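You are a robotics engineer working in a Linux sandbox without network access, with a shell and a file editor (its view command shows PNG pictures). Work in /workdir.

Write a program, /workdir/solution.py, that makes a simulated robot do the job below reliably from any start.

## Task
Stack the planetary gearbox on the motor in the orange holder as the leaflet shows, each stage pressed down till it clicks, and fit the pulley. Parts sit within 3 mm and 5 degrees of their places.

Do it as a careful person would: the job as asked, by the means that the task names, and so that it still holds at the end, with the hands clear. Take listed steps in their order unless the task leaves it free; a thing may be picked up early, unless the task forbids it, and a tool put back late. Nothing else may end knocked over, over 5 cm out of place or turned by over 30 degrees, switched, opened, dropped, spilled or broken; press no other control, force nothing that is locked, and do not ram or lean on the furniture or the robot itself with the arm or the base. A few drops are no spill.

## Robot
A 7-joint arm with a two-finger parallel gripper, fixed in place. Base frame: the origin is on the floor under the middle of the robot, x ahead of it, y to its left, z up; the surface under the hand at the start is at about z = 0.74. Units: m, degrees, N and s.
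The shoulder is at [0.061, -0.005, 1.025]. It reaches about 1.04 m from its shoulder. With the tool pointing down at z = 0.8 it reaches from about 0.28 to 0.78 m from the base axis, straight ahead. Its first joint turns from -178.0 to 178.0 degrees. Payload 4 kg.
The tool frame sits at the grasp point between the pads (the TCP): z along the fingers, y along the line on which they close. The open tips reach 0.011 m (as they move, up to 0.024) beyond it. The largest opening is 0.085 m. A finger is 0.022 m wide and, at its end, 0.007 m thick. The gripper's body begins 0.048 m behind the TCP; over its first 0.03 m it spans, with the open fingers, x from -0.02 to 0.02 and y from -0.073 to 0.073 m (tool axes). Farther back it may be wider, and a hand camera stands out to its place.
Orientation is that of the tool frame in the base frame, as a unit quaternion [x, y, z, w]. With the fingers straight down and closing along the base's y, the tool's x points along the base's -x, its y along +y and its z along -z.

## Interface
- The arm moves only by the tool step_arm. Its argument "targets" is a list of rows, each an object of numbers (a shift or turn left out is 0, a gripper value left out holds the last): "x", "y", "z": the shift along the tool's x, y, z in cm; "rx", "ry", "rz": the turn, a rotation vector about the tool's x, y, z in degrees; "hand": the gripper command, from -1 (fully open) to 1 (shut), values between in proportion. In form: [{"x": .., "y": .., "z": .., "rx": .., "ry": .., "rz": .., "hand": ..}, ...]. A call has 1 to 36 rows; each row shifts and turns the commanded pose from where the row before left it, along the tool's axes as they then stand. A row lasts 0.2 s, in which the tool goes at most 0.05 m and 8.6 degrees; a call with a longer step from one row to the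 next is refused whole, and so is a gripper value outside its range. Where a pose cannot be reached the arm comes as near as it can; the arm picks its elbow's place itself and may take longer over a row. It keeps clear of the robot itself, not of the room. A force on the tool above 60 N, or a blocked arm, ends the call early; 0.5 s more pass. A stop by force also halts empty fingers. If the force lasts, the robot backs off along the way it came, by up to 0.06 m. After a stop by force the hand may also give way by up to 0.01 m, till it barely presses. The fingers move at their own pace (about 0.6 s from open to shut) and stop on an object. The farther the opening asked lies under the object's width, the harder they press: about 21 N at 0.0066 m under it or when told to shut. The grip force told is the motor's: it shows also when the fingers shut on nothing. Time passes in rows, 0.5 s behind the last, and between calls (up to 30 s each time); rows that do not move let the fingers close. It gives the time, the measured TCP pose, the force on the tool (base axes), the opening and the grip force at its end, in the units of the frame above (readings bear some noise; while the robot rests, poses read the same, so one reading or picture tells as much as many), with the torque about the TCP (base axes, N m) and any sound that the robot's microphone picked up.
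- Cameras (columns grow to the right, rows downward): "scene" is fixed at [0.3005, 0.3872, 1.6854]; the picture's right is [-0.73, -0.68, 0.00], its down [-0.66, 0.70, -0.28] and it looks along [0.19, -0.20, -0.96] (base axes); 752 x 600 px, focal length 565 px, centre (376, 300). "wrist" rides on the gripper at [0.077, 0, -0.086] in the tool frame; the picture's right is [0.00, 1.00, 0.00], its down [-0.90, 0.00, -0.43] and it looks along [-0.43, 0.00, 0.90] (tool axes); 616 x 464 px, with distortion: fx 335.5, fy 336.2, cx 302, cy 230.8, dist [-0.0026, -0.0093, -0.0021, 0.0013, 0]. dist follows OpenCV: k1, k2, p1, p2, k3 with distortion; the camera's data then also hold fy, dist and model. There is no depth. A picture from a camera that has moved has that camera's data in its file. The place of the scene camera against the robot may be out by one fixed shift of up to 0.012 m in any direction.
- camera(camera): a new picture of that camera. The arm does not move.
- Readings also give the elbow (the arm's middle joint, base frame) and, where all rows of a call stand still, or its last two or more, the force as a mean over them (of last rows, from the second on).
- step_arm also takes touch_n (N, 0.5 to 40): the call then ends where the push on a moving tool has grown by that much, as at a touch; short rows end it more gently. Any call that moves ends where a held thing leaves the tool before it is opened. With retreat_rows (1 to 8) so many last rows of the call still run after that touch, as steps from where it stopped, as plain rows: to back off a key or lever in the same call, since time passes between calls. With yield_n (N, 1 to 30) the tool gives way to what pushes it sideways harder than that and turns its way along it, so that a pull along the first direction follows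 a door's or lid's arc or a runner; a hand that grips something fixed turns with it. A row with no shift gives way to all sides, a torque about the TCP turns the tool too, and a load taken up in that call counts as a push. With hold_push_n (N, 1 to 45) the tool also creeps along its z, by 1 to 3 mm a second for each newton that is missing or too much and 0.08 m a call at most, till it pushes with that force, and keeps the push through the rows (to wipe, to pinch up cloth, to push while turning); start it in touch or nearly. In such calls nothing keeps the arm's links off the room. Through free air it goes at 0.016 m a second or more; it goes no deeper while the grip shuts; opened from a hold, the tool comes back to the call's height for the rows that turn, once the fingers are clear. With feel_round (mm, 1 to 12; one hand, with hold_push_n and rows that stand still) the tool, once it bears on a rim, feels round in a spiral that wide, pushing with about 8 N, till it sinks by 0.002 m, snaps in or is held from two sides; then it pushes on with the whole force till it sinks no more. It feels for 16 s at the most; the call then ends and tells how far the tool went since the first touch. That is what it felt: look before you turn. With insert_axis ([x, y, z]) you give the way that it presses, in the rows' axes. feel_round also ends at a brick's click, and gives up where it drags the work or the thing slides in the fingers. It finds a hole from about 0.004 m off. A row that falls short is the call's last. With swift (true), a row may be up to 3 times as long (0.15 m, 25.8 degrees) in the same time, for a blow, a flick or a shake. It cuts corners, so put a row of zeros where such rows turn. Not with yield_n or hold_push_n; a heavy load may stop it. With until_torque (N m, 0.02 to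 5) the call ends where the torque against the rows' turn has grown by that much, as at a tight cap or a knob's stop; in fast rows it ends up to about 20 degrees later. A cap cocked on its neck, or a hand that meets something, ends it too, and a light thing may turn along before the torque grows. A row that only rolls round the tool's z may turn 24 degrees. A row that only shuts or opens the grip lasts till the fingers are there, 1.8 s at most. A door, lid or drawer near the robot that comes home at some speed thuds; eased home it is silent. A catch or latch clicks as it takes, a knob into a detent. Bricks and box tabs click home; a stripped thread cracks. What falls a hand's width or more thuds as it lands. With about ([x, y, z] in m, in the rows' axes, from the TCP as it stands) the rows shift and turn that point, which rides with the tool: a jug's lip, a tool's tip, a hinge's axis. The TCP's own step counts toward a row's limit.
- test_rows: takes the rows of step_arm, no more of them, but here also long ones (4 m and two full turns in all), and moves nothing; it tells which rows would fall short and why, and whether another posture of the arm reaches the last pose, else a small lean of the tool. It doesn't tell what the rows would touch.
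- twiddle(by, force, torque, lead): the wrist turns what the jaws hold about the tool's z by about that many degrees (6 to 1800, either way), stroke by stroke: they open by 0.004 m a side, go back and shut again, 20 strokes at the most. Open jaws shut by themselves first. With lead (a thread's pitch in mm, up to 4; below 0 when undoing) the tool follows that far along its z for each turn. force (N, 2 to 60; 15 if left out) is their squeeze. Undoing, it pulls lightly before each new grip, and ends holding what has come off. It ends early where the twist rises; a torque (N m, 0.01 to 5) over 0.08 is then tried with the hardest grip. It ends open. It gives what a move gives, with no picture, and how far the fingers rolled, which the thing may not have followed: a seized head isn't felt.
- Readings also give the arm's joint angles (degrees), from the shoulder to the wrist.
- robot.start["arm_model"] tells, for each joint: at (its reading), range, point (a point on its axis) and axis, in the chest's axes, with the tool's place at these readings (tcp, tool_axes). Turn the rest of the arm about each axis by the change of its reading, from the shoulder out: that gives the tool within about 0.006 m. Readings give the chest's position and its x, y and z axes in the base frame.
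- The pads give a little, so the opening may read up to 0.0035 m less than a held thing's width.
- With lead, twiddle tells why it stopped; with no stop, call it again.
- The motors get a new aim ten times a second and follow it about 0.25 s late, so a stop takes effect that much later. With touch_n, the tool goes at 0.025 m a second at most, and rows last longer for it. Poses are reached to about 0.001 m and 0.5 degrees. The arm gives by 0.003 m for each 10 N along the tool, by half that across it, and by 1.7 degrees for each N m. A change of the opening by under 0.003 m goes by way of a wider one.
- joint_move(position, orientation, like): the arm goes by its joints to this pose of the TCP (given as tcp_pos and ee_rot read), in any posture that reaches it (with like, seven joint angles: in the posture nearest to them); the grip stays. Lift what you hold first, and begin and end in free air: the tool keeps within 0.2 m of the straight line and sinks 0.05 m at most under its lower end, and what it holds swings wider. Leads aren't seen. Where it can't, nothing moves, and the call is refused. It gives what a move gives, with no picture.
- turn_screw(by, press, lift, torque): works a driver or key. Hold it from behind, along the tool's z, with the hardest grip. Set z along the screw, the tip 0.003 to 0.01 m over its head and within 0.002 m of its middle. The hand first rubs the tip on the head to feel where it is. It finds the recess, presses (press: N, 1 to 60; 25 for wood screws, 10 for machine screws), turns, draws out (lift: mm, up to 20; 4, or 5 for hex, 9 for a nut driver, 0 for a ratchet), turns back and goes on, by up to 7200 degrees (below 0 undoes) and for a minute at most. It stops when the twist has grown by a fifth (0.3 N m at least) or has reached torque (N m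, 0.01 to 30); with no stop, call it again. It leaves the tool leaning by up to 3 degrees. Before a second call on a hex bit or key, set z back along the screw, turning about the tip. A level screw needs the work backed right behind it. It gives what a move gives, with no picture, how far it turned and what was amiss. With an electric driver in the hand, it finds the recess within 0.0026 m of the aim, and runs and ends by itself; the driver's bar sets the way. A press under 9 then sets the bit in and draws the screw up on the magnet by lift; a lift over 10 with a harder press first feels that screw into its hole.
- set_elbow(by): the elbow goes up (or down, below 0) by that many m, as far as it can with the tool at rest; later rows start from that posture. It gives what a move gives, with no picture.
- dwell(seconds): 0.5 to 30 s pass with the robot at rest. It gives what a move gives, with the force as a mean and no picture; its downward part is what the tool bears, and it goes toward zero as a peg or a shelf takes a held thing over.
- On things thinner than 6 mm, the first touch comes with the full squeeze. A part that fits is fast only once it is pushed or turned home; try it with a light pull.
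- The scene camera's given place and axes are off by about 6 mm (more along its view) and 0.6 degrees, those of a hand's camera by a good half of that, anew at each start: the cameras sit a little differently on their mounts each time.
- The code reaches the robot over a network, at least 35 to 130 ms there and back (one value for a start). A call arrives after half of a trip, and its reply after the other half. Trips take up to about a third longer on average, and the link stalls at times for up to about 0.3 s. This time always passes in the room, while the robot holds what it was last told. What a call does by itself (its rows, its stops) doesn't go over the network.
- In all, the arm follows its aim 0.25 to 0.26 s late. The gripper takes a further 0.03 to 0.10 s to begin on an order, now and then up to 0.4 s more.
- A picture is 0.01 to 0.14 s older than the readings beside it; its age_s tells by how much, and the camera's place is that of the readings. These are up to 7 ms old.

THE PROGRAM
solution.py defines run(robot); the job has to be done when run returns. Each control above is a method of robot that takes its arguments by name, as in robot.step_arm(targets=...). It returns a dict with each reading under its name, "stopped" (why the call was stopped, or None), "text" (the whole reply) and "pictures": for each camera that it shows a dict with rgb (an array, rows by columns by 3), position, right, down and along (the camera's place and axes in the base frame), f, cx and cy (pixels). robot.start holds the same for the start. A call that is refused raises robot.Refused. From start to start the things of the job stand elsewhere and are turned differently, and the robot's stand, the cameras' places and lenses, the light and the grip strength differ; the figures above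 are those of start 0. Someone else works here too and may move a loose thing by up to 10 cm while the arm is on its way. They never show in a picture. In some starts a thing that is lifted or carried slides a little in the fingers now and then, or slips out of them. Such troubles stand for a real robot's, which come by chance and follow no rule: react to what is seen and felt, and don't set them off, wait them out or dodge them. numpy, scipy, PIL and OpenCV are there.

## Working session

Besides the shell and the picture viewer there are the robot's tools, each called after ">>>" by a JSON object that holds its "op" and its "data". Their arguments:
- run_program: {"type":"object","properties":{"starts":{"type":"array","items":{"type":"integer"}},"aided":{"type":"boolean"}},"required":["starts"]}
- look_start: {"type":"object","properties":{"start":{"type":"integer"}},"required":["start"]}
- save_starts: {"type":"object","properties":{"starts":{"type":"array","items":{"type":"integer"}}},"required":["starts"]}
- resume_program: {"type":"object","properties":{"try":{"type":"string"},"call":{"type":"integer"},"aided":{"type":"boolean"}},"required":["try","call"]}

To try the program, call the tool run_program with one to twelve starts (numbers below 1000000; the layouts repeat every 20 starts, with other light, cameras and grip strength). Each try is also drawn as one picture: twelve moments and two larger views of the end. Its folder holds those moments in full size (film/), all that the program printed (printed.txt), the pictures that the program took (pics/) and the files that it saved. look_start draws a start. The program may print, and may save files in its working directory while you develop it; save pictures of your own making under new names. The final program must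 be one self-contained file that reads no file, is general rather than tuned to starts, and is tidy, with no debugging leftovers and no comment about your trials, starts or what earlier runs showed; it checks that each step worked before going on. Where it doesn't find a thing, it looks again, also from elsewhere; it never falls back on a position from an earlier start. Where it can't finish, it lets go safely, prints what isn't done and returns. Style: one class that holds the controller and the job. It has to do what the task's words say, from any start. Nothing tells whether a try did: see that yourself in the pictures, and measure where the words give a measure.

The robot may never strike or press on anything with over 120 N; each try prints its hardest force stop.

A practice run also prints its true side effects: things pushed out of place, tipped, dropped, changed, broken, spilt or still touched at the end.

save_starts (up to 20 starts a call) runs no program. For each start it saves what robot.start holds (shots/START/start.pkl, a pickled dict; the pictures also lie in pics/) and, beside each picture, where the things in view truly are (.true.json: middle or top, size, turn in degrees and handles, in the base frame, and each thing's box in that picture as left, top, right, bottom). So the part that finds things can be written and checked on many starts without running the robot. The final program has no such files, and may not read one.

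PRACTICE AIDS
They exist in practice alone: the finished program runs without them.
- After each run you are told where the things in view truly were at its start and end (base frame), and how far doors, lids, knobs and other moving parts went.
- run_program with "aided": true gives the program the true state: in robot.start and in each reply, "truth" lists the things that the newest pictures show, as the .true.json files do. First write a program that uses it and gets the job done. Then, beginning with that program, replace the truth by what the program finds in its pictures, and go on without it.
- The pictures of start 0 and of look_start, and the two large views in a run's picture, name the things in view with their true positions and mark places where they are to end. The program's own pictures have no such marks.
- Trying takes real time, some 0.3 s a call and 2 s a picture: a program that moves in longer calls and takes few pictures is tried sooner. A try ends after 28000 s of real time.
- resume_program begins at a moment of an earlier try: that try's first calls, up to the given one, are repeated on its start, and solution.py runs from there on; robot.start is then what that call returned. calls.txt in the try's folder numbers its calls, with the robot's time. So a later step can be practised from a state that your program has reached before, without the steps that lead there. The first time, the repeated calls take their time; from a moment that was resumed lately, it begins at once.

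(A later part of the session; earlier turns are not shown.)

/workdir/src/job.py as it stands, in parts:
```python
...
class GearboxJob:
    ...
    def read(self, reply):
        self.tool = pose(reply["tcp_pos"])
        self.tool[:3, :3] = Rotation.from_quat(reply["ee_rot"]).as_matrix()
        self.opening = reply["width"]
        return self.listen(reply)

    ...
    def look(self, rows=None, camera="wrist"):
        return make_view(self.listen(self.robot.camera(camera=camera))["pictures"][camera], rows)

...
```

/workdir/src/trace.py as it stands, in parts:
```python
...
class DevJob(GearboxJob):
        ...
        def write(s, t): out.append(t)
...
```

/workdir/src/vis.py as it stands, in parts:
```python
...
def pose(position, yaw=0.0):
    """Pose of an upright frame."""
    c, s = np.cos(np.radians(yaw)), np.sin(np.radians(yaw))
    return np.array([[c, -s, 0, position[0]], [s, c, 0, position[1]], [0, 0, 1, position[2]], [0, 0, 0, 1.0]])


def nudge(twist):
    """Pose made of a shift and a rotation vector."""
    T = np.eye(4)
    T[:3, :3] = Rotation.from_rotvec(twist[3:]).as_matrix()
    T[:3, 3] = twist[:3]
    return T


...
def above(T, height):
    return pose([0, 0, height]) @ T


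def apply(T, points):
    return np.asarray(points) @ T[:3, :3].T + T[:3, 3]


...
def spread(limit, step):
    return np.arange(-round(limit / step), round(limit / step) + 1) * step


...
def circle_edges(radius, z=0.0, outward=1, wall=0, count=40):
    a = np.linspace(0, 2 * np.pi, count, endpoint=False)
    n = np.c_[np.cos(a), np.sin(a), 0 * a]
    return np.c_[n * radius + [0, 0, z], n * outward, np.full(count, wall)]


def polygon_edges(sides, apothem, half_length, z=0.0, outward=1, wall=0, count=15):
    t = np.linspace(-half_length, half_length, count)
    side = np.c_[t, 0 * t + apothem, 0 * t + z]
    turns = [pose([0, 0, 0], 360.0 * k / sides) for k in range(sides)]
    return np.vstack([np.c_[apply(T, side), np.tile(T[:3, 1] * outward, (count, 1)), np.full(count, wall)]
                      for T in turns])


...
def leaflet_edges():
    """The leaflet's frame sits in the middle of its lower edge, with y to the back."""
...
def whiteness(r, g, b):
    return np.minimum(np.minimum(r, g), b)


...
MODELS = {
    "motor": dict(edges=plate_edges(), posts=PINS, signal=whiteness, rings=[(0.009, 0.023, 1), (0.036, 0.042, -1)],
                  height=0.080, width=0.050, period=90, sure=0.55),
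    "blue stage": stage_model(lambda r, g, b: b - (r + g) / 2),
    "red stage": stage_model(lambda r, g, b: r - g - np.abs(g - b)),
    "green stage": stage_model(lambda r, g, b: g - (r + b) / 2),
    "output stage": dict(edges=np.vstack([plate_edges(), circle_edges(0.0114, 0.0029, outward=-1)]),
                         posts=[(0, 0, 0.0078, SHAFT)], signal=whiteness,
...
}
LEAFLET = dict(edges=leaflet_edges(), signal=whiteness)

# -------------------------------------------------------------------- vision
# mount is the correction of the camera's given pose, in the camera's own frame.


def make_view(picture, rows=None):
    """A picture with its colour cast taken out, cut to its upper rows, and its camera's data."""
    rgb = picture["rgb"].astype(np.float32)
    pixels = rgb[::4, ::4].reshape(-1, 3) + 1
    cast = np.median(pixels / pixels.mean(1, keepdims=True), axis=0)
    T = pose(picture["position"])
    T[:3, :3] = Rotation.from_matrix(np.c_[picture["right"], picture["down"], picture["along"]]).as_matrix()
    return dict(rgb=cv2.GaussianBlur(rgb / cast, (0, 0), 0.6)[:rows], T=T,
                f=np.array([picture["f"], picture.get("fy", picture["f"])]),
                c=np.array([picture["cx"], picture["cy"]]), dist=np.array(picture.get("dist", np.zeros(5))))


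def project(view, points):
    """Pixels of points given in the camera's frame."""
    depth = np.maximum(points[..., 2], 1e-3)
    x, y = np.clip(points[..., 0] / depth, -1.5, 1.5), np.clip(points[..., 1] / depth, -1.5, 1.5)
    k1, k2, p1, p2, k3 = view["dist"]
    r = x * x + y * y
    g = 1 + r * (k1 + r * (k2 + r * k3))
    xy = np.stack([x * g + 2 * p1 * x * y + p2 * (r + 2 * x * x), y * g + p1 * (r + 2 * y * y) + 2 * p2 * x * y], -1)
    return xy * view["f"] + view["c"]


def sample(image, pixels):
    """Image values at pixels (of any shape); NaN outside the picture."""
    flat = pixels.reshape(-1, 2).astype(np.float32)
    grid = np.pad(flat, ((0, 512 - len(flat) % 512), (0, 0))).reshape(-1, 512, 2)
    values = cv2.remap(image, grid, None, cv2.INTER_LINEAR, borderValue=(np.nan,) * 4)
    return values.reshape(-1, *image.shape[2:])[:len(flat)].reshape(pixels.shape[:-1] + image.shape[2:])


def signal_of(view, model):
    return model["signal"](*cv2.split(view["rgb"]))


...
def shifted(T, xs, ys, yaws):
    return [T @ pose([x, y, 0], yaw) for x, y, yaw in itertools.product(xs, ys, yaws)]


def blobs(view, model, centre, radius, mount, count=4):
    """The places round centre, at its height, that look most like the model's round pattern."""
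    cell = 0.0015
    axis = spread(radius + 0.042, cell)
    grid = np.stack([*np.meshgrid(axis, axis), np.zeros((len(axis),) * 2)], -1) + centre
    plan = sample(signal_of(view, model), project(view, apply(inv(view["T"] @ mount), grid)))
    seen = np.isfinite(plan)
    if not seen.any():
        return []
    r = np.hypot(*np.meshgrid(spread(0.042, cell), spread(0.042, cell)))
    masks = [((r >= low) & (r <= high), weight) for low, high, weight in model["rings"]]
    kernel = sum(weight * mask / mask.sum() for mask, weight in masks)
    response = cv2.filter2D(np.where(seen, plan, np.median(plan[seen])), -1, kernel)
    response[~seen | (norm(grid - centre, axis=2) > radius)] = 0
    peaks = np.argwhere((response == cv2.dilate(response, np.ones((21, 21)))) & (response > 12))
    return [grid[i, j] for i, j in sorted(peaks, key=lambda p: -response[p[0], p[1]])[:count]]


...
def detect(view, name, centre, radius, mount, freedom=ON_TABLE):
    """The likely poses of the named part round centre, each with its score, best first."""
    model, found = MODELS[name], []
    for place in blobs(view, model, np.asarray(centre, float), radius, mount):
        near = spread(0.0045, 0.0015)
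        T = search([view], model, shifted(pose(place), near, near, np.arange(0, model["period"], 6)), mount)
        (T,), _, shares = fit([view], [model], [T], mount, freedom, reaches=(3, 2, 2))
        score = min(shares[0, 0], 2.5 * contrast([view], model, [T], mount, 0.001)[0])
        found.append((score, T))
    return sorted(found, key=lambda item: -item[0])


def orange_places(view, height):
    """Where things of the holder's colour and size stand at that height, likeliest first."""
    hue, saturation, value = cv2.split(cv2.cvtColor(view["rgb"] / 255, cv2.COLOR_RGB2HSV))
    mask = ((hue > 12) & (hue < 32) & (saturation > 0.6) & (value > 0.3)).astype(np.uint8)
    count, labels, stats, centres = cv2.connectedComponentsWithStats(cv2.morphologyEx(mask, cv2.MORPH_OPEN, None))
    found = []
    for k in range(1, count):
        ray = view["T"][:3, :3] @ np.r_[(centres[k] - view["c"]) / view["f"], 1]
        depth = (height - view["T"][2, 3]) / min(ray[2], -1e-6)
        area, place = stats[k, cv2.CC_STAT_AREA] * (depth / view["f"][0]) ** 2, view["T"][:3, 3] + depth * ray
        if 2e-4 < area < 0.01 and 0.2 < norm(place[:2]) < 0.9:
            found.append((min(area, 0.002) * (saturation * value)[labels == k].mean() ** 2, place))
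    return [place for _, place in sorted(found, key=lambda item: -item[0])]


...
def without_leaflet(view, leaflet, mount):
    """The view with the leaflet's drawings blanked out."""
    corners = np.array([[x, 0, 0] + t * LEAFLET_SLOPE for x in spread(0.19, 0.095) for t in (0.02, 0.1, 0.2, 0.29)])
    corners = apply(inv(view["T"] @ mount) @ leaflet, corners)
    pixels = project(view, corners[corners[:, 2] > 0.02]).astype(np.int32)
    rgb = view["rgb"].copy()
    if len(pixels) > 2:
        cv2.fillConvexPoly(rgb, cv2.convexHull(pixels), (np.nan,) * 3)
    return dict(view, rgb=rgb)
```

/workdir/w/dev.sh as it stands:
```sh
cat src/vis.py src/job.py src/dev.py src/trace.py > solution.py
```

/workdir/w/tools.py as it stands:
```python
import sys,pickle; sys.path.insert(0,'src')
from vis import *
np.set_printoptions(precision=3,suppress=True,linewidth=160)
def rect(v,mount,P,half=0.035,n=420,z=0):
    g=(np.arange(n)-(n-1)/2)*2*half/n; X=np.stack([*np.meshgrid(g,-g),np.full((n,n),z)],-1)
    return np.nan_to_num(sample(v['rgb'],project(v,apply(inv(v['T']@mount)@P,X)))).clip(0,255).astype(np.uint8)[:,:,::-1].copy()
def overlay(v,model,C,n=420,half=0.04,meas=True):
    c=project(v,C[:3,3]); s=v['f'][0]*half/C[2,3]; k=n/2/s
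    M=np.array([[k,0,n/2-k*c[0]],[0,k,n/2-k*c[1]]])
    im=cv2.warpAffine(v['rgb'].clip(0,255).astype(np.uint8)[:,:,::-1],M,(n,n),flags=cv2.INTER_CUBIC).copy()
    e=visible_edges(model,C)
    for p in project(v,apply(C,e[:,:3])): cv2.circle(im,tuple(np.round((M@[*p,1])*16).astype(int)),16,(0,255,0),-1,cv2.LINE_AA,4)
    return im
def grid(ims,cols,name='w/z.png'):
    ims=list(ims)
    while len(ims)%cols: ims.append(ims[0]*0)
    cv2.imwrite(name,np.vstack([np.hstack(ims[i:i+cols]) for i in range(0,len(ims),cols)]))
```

View /workdir/w/z.png

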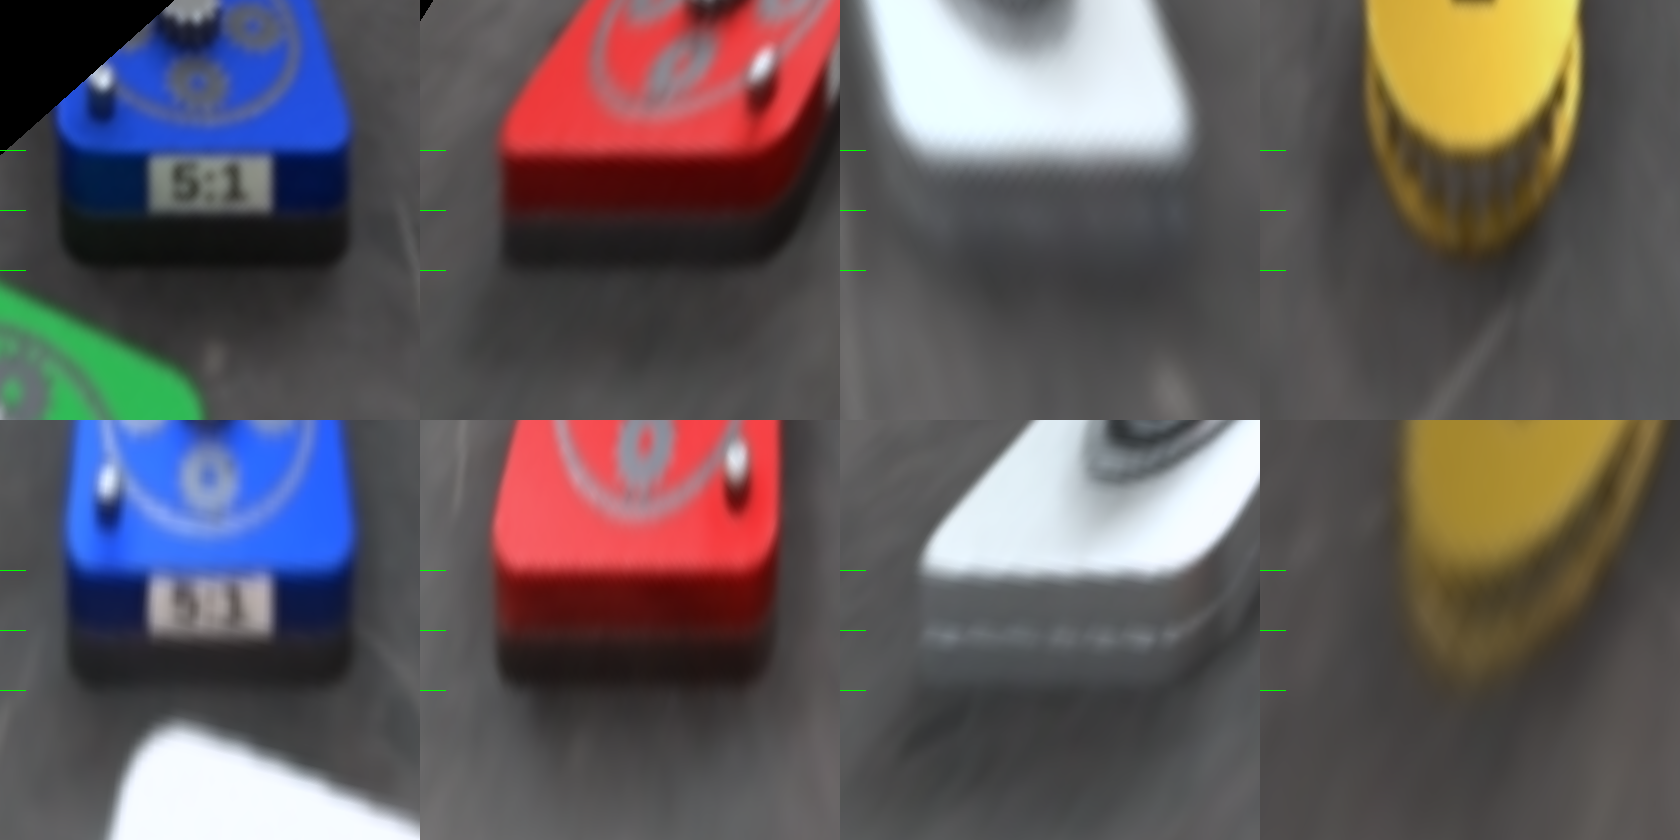

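```bash
cd /workdir && cp src/vis.py w/vis_017.py && cp src/job.py w/job_017.py && python3 - <<'E'
s=open('src/vis.py').read()
s=s.replace('''LEAFLET = dict(edges=leaflet_edges(), signal=whiteness)
''','''LEAFLET = dict(edges=leaflet_edges(), signal=whiteness)
PULLEY_ON_SHAFT = dict(MODELS["pulley"], edges=circle_edges(0.021, wall=0.0002, count=60))

# A part that has tumbled is known by its solid. patches: the 5 mm squares of its surface that have
# its tint (rows of point and normal); dull: 1 where the tint shows only on patches that face up;
# hull: the points on which it can lie; rests: its turns at rest, as rotation vectors.


def patches(outline, depth, underside):
    x, y = (axis.ravel() for axis in np.meshgrid(*[np.arange(-0.0225, 0.025, 0.005)] * 2))
    top = np.c_[x, y, 0 * x, 0 * x, 0 * x, 0 * x + 1]
    top = top[(((top[:, None, :3] - outline[:, :3]) * outline[:, 3:6]).sum(2) < 0).all(1)]
    walls = [outline[:, :6] - [0, 0, z, 0, 0, 0] for z in np.arange(0.0025, depth, 0.005)]
    return np.vstack([top, *walls] + [top - [0, 0, depth, 0, 0, 2]] * underside)


def solid(name, outline, tint, depth, underside, dull, rests):
    rims = [outline[:, :3] - [0, 0, z] for z in (0, MODELS[name]["height"])]
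    crown = [circle_edges(0.8 * radius, z, count=6)[:, :3] + [x, y, 0] for x, y, radius, z in MODELS[name]["posts"]]
    return dict(signal=lambda r, g, b: 100 * tint(r, g, b), rings=[(0, 0.03, 1), (0.036, 0.042, -1)], dull=dull,
                patches=patches(outline, depth, underside), hull=np.vstack(rims + crown),
                middle=pose([0, 0, -MODELS[name]["height"] / 2]), rests=np.radians([(0, 0, 0), (90, 0, 0), *rests]))


def purity(signal):
    return lambda r, g, b: np.maximum(signal(r, g, b), 0) / (np.maximum(np.maximum(r, g), b) + 10)


SQUARE, ROUND = polygon_edges(4, 0.025, 0.0225, count=10), circle_edges(0.021, count=26)
SOLIDS = {name: solid(name, SQUARE, purity(MODELS[name]["signal"]), 0.01, False, 0, [(119, 119, 0)])
          for name in ("blue stage", "red stage")}
SOLIDS["output stage"] = solid("output stage", SQUARE, lambda r, g, b: np.log(whiteness(r, g, b) + 10),
                               0.02, True, 1, [(126, 0, 0)])
SOLIDS["pulley"] = solid("pulley", ROUND, purity(lambda r, g, b: 2 * (g - b - np.abs(r - g))), 0.018, True, 0, [])
''')
s=s.replace('''def orange_places(''','''def overlap(views, body, poses, centre, mount):
    """For each pose, how well the solid covers just what has its tint round centre, from 0 to 1."""
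    poses, common, total = np.asarray(poses), 0, 1e-9
    points, normals = body["patches"][:, :3], body["patches"][:, 3:]
    lit = np.clip(3 * poses[:, 2, :3] @ normals.T, 1 - body["dull"], 1)
    x, y = np.meshgrid(spread(0.05, 0.001), spread(0.05, 0.001))
    disc = np.dstack([x, y, 0 * x])[np.hypot(x, y) < 0.05]
    for view in views:
        to_camera, tint = inv(view["T"] @ mount), signal_of(view, body)
        window = project(view, apply(to_camera, centre) + disc)
        around = sample(tint, window)
        if np.isfinite(around).mean() < 0.5:
            continue
        mask = np.clip((tint - np.nanpercentile(around, 30).astype(np.float32)) / 25 - 1, 0, 1)
        C = (to_camera @ poses).transpose(0, 2, 1).astype(np.float32)
        seen = points @ C[:, :3, :3] + C[:, 3:, :3]
        values = sample(mask, project(view, seen))
        areas = 25 * np.maximum(-(normals @ C[:, :3, :3] * seen).sum(2) / seen[..., 2], 0) * lit
        common += (areas * np.nan_to_num(values)).sum(1)
        total += areas.sum(1) + np.nansum(sample(mask, window))
    return 2 * common / total + np.zeros(len(poses))


def fit_solid(views, name, foot, mount):
    """The pose of the named part that lies in any way near the point foot, and its score."""
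    body = SOLIDS[name]
    rests = [nudge(np.r_[0, 0, 0, turn]) @ inv(body["middle"]) for turn in body["rests"]]
    places = np.array(shifted(pose(foot), spread(0.02, 0.005), spread(0.02, 0.005), range(0, 360, 15)))
    steps = np.array(list(itertools.product((0, -1, 1), repeat=6))) * [0.003, 0.003, 0.003, 0.1, 0.1, 0.1]
    centre, found = foot + np.array([0, 0, 0.015]), []
    for rest in rests:
        poses = places @ above(rest, -apply(rest, body["hull"])[:, 2].min())
        for scale in (1, 0.5, 0.3, 0):
            scores = overlap(views, body, poses, centre, mount)
            T = poses[scores.argmax()]
            poses = T @ body["middle"] @ np.array([nudge(scale * step) for step in steps]) @ inv(body["middle"])
        found.append((scores.max(), T))
    return max(found, key=lambda item: item[0])


def orange_places(''')
open('src/vis.py','w').write(s)
E
cat > w/a.py <<'E'
import sys,time; sys.path.insert(0,'w')
from tools import *
ims=[]
def show(v,m,name,T,txt=''):
    C=inv(v['T']@m)@T; b=SOLIDS[name]; n=260
    c=project(v,(C@b['middle'])[:3,3]); s=v['f'][0]*0.06/C[2,3]; k=n/2/s
    M=np.array([[k,0,n/2-k*c[0]],[0,k,n/2-k*c[1]]])
    im=cv2.warpAffine(np.nan_to_num(v['rgb']).clip(0,255).astype(np.uint8)[:,:,::-1],M,(n,n),flags=cv2.INTER_CUBIC).copy()
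    for p in project(v,apply(C,b['hull'])): cv2.circle(im,tuple(np.round((M@[*p,1])*16).astype(int)),16,(0,255,0),-1,cv2.LINE_AA,4)
    cv2.putText(im,txt,(3,14),0,0.5,(0,255,255),1)
    return im
if __name__=='__main__':
  for s,name in ((8,'red stage'),(11,'output stage')):
    L=pickle.load(open(f'runs/017_start{s}/log.pkl','rb'))
    ks=[i for i,(t,r) in enumerate(L) if t.startswith('table_view/find')]
    if s==11: ks=ks[2:]
    for k in ks[:7]:
        t,r=L[k]; m=r['mount']; v=without_leaflet(make_view(r['pictures']['wrist'],272),r['leaflet'],m)
        t0=time.time()
        for p in blobs(v,SOLIDS[name],np.r_[r['tool'][:2,3],r['table']+0.015],0.35,m):
            sc,T=fit_solid([v],name,np.r_[p[:2],r['table']],m)
            mid=(T@SOLIDS[name]['middle'])[:3,3]; tilt=np.degrees(np.arccos(T[2,2]))
            print(s,k,p[:2],round(sc,2),mid,round(tilt))
            ims.append(show(v,m,name,T,f'{s} {k} {sc:.2f} {tilt:.0f}'))
        print('t',time.time()-t0)
  grid(ims[:42],7)
E
python3 w/a.py
```

```text
t 0.20904231071472168
t 0.14919090270996094
t 0.15089154243469238
t 0.14287519454956055
8 25 [0.52  0.346] 0.31 [0.543 0.322 0.761] 172
t 1.42641019821167
t 0.14763903617858887
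8 27 [0.555 0.314] 0.09 [0.562 0.311 0.766] 86
t 1.2326936721801758
11 35 [ 0.378 -0.254] 0.94 [ 0.378 -0.255  0.749] 15
11 35 [ 0.51  -0.283] 0.55 [ 0.509 -0.294  0.744] 8
11 35 [0.625 0.02 ] 0.57 [0.628 0.02  0.761] 135
11 35 [ 0.422 -0.475] 0.74 [ 0.433 -0.453  0.761] 94
t 6.8329737186431885
11 36 [ 0.375 -0.254] 0.92 [ 0.376 -0.256  0.749] 11
11 36 [ 0.507 -0.28 ] 0.55 [ 0.501 -0.286  0.764] 130
11 36 [ 0.405 -0.598] 0.85 [ 0.42  -0.574  0.762] 90
11 36 [ 0.461 -0.05 ] 0.24 [ 0.487 -0.05   0.763] 118
t 7.770773887634277
11 37 [ 0.38  -0.253] 0.94 [ 0.38  -0.254  0.749] 11
11 37 [ 0.74  -0.219] 0.69 [ 0.755 -0.23   0.763] 119
11 37 [ 0.782 -0.22 ] 0.7 [ 0.765 -0.23   0.762] 125
11 37 [ 0.242 -0.073] 0.31 [ 0.269 -0.048  0.768] 116
t 6.82039213180542
11 38 [ 0.376 -0.257] 0.93 [ 0.374 -0.257  0.744] 7
11 38 [ 0.497 -0.307] 0.57 [ 0.493 -0.302  0.761] 121
11 38 [ 0.437 -0.444] 0.81 [ 0.461 -0.425  0.759] 98
11 38 [ 0.305 -0.19 ] 0.35 [ 0.304 -0.219  0.768] 118
t 6.7000768184661865
11 39 [ 0.751 -0.266] 0.36 [ 0.754 -0.271  0.765] 125
11 39 [ 0.721 -0.236] 0.81 [ 0.742 -0.26   0.746] 11
11 39 [ 0.43  -0.331] 0.96 [ 0.454 -0.354  0.763] 133
11 39 [ 0.445 -0.254] 0.49 [ 0.466 -0.241  0.767] 117
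t 6.639565944671631
11 40 [ 0.716 -0.23 ] 0.76 [ 0.715 -0.221  0.769] 133
11 40 [ 0.57 -0.07] 0.73 [ 0.578 -0.056  0.76 ] 133
11 40 [0.273 0.125] 0.77 [0.276 0.124 0.744] 10
11 40 [ 0.531 -0.142] 0.57 [ 0.531 -0.119  0.764] 122
t 6.553970813751221
11 41 [ 0.387 -0.248] 0.94 [ 0.385 -0.255  0.759] 127
11 41 [ 0.432 -0.484] 0.73 [ 0.433 -0.477  0.747] 3
11 41 [ 0.567 -0.217] 0.7 [ 0.58  -0.198  0.768] 118
11 41 [ 0.499 -0.189] 0.24 [ 0.518 -0.171  0.764] 95
t 6.805561780929565
```

View /workdir/w/z.png

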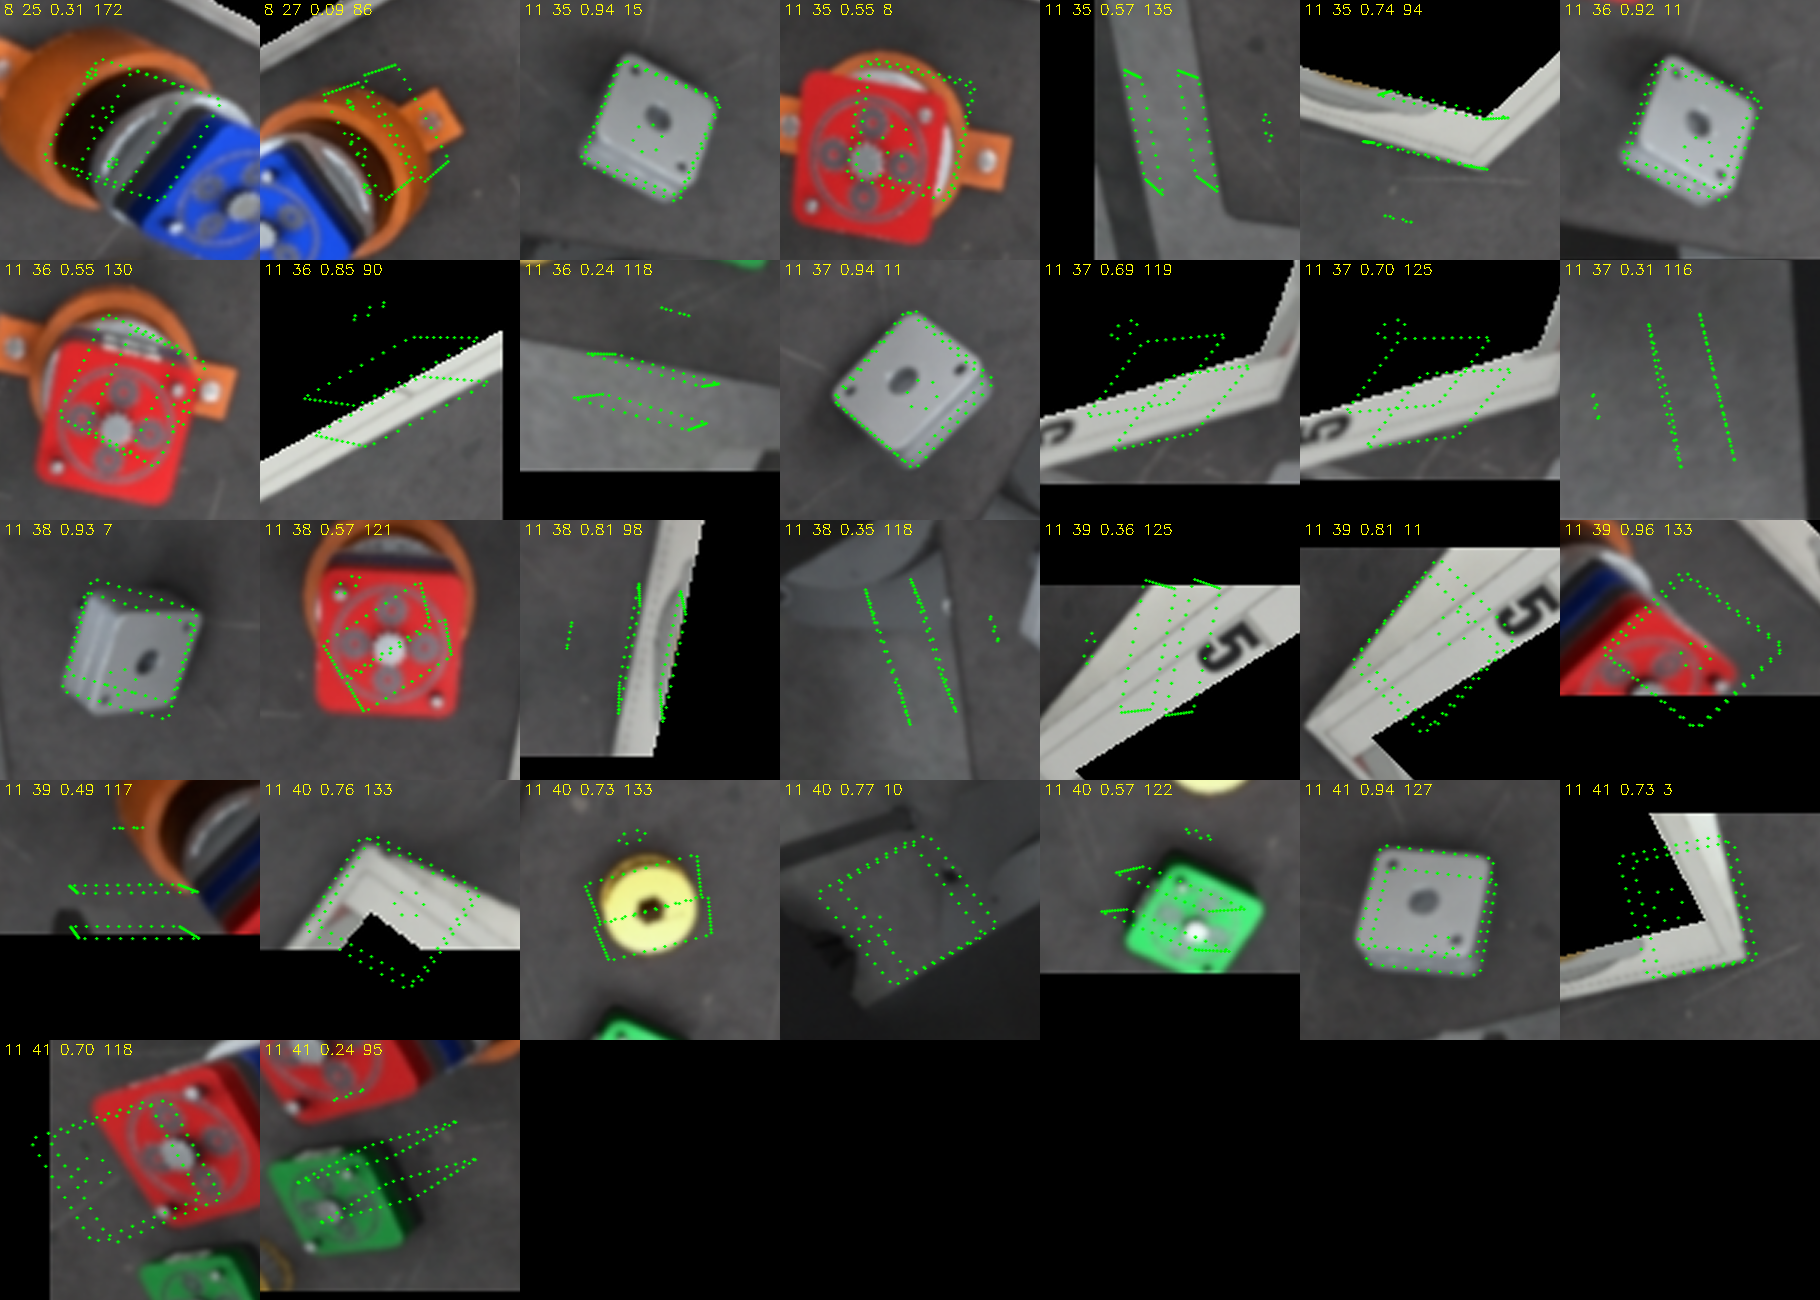

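```bash
cd /workdir && python3 - <<'E'
s=open('src/vis.py').read()
s=s.replace('''def blobs(view, model, centre, radius, mount, count=4):''','''def blobs(views, model, centre, radius, mount, count=4):''')
s=s.replace('''    plan = sample(signal_of(view, model), project(view, apply(inv(view["T"] @ mount), grid)))
    seen = np.isfinite(plan)
    if not seen.any():
        return []
''','''    plans = [sample(signal_of(view, model), project(view, apply(inv(view["T"] @ mount), grid))) for view in views]
    seen = np.isfinite(plans).sum(0) > len(views) / 2
    plan = np.nansum(plans, axis=0) / np.maximum(np.isfinite(plans).sum(0), 1)
    if not seen.any():
        return []
''')
s=s.replace("for place in blobs(view, model,","for place in blobs([view], model,")
s=s.replace('''rings=[(0, 0.03, 1), (0.036, 0.042, -1)], dull''','''rings=[(0, 0.03, 3), (0.036, 0.042, -3)], dull''')
s=s.replace('''lambda r, g, b: np.log(whiteness(r, g, b) + 10),
                               0.02, True''','''paleness, 0.02, True''')
s=s.replace('''SQUARE, ROUND =''','''def paleness(r, g, b):
    grey = whiteness(r, g, b) - 2 * np.maximum(np.abs(r - g) + np.abs(g - b) - 25, 0)
    return np.log(np.clip(grey / np.nanmedian(g), 0.8, 2.5))


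SQUARE, ROUND =''')
s=s.replace("if np.isfinite(around).mean() < 0.5:","if np.isfinite(around).mean() < 0.6:")
s=s.replace('''for x in spread(0.19, 0.095) for t in (0.02, 0.1, 0.2, 0.29)])''','''for x in spread(0.22, 0.055) for t in (0, 0.1, 0.2, 0.31)])''')
s=s.replace("return max(found, key=lambda item: item[0])\n\n\ndef orange","if DEBUG: print([(round(a,2),round(np.degrees(np.arccos(b[2,2])))) for a,b in found])\n    return max(found, key=lambda item: item[0])\n\n\nDEBUG=True\ndef orange")
open('src/vis.py','w').write(s)
E
cat > w/b.py <<'E'
from a import *
for s,name in ((8,'red stage'),(11,'output stage')):
    L=pickle.load(open(f'runs/017_start{s}/log.pkl','rb'))
    ks=[i for i,(t,r) in enumerate(L) if t.startswith('table_view/find')]
    if s==11: ks=ks[2:]
    for kk in (ks[:3],ks[1:4]):
        r=L[kk[0]][1]; m=r['mount']; vs=[without_leaflet(make_view(L[k][1]['pictures']['wrist'],272),r['leaflet'],m) for k in kk]
        t0=time.time()
        for p in blobs(vs,SOLIDS[name],np.r_[r['tool'][:2,3],r['table']+0.015],0.3,m,3):
            sc,T=fit_solid(vs,name,np.r_[p[:2],r['table']],m)
            mid=(T@SOLIDS[name]['middle'])[:3,3]; tilt=np.degrees(np.arccos(T[2,2]))
            print(s,kk,p[:2],round(sc,2),mid,round(tilt))
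            for v in vs: ims.append(show(v,m,name,T,f'{s} {sc:.2f} {tilt:.0f}'))
        print('t',time.time()-t0)
grid(ims[:42],6)
E
python3 w/b.py
```

```text
[(np.float64(0.28), 11), (np.float64(0.36), 96), (np.float64(0.64), 162)]
8 [21, 22, 23] [0.611 0.059] 0.64 [0.609 0.05  0.755] 162
[(np.float64(0.01), 6), (np.float64(0.03), 90), (np.float64(0.06), 168)]
8 [21, 22, 23] [0.557 0.312] 0.06 [0.571 0.296 0.751] 168
t 4.998090505599976
[(np.float64(0.01), 9), (np.float64(0.02), 90), (np.float64(0.03), 170)]
8 [22, 23, 24] [0.562 0.314] 0.03 [0.575 0.297 0.752] 170
[(np.float64(0.01), 2), (np.float64(0.04), 96), (np.float64(0.06), 165)]
8 [22, 23, 24] [0.515 0.365] 0.06 [0.535 0.345 0.755] 165
t 4.762942552566528
[(np.float64(0.92), 11), (np.float64(0.71), 101), (np.float64(0.93), 131)]
11 [35, 36, 37] [ 0.378 -0.254] 0.93 [ 0.382 -0.256  0.76 ] 131
[(np.float64(0.0), 0), (np.float64(0.0), 90), (np.float64(0.0), 126)]
11 [35, 36, 37] [ 0.481 -0.025] 0.0 [ 0.461 -0.045  0.75 ] 0
[(np.float64(0.0), 0), (np.float64(0.0), 90), (np.float64(0.0), 126)]
11 [35, 36, 37] [ 0.406 -0.049] 0.0 [ 0.386 -0.069  0.75 ] 0
t 10.51277756690979
[(np.float64(0.9), 11), (np.float64(0.68), 101), (np.float64(0.93), 125)]
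11 [36, 37, 38] [ 0.377 -0.254] 0.93 [ 0.383 -0.257  0.762] 125/workdir/src/vis.py:397: RuntimeWarning: invalid value encountered in arccos
  if DEBUG: print([(round(a,2),round(np.degrees(np.arccos(b[2,2])))) for a,b in found])
Traceback (most recent call last):
  File "/workdir/w/b.py", line 10, in <module>
    sc,T=fit_solid(vs,name,np.r_[p[:2],r['table']],m)
         ~~~~~~~~~^^^^^^^^^^^^^^^^^^^^^^^^^^^^^^^^^^^
  File "/workdir/src/vis.py", line 397, in fit_solid
    if DEBUG: print([(round(a,2),round(np.degrees(np.arccos(b[2,2])))) for a,b in found])
                                 ~~~~~^^^^^^^^^^^^^^^^^^^^^^^^^^^^^^^
ValueError: cannot convert float NaN to integer
```

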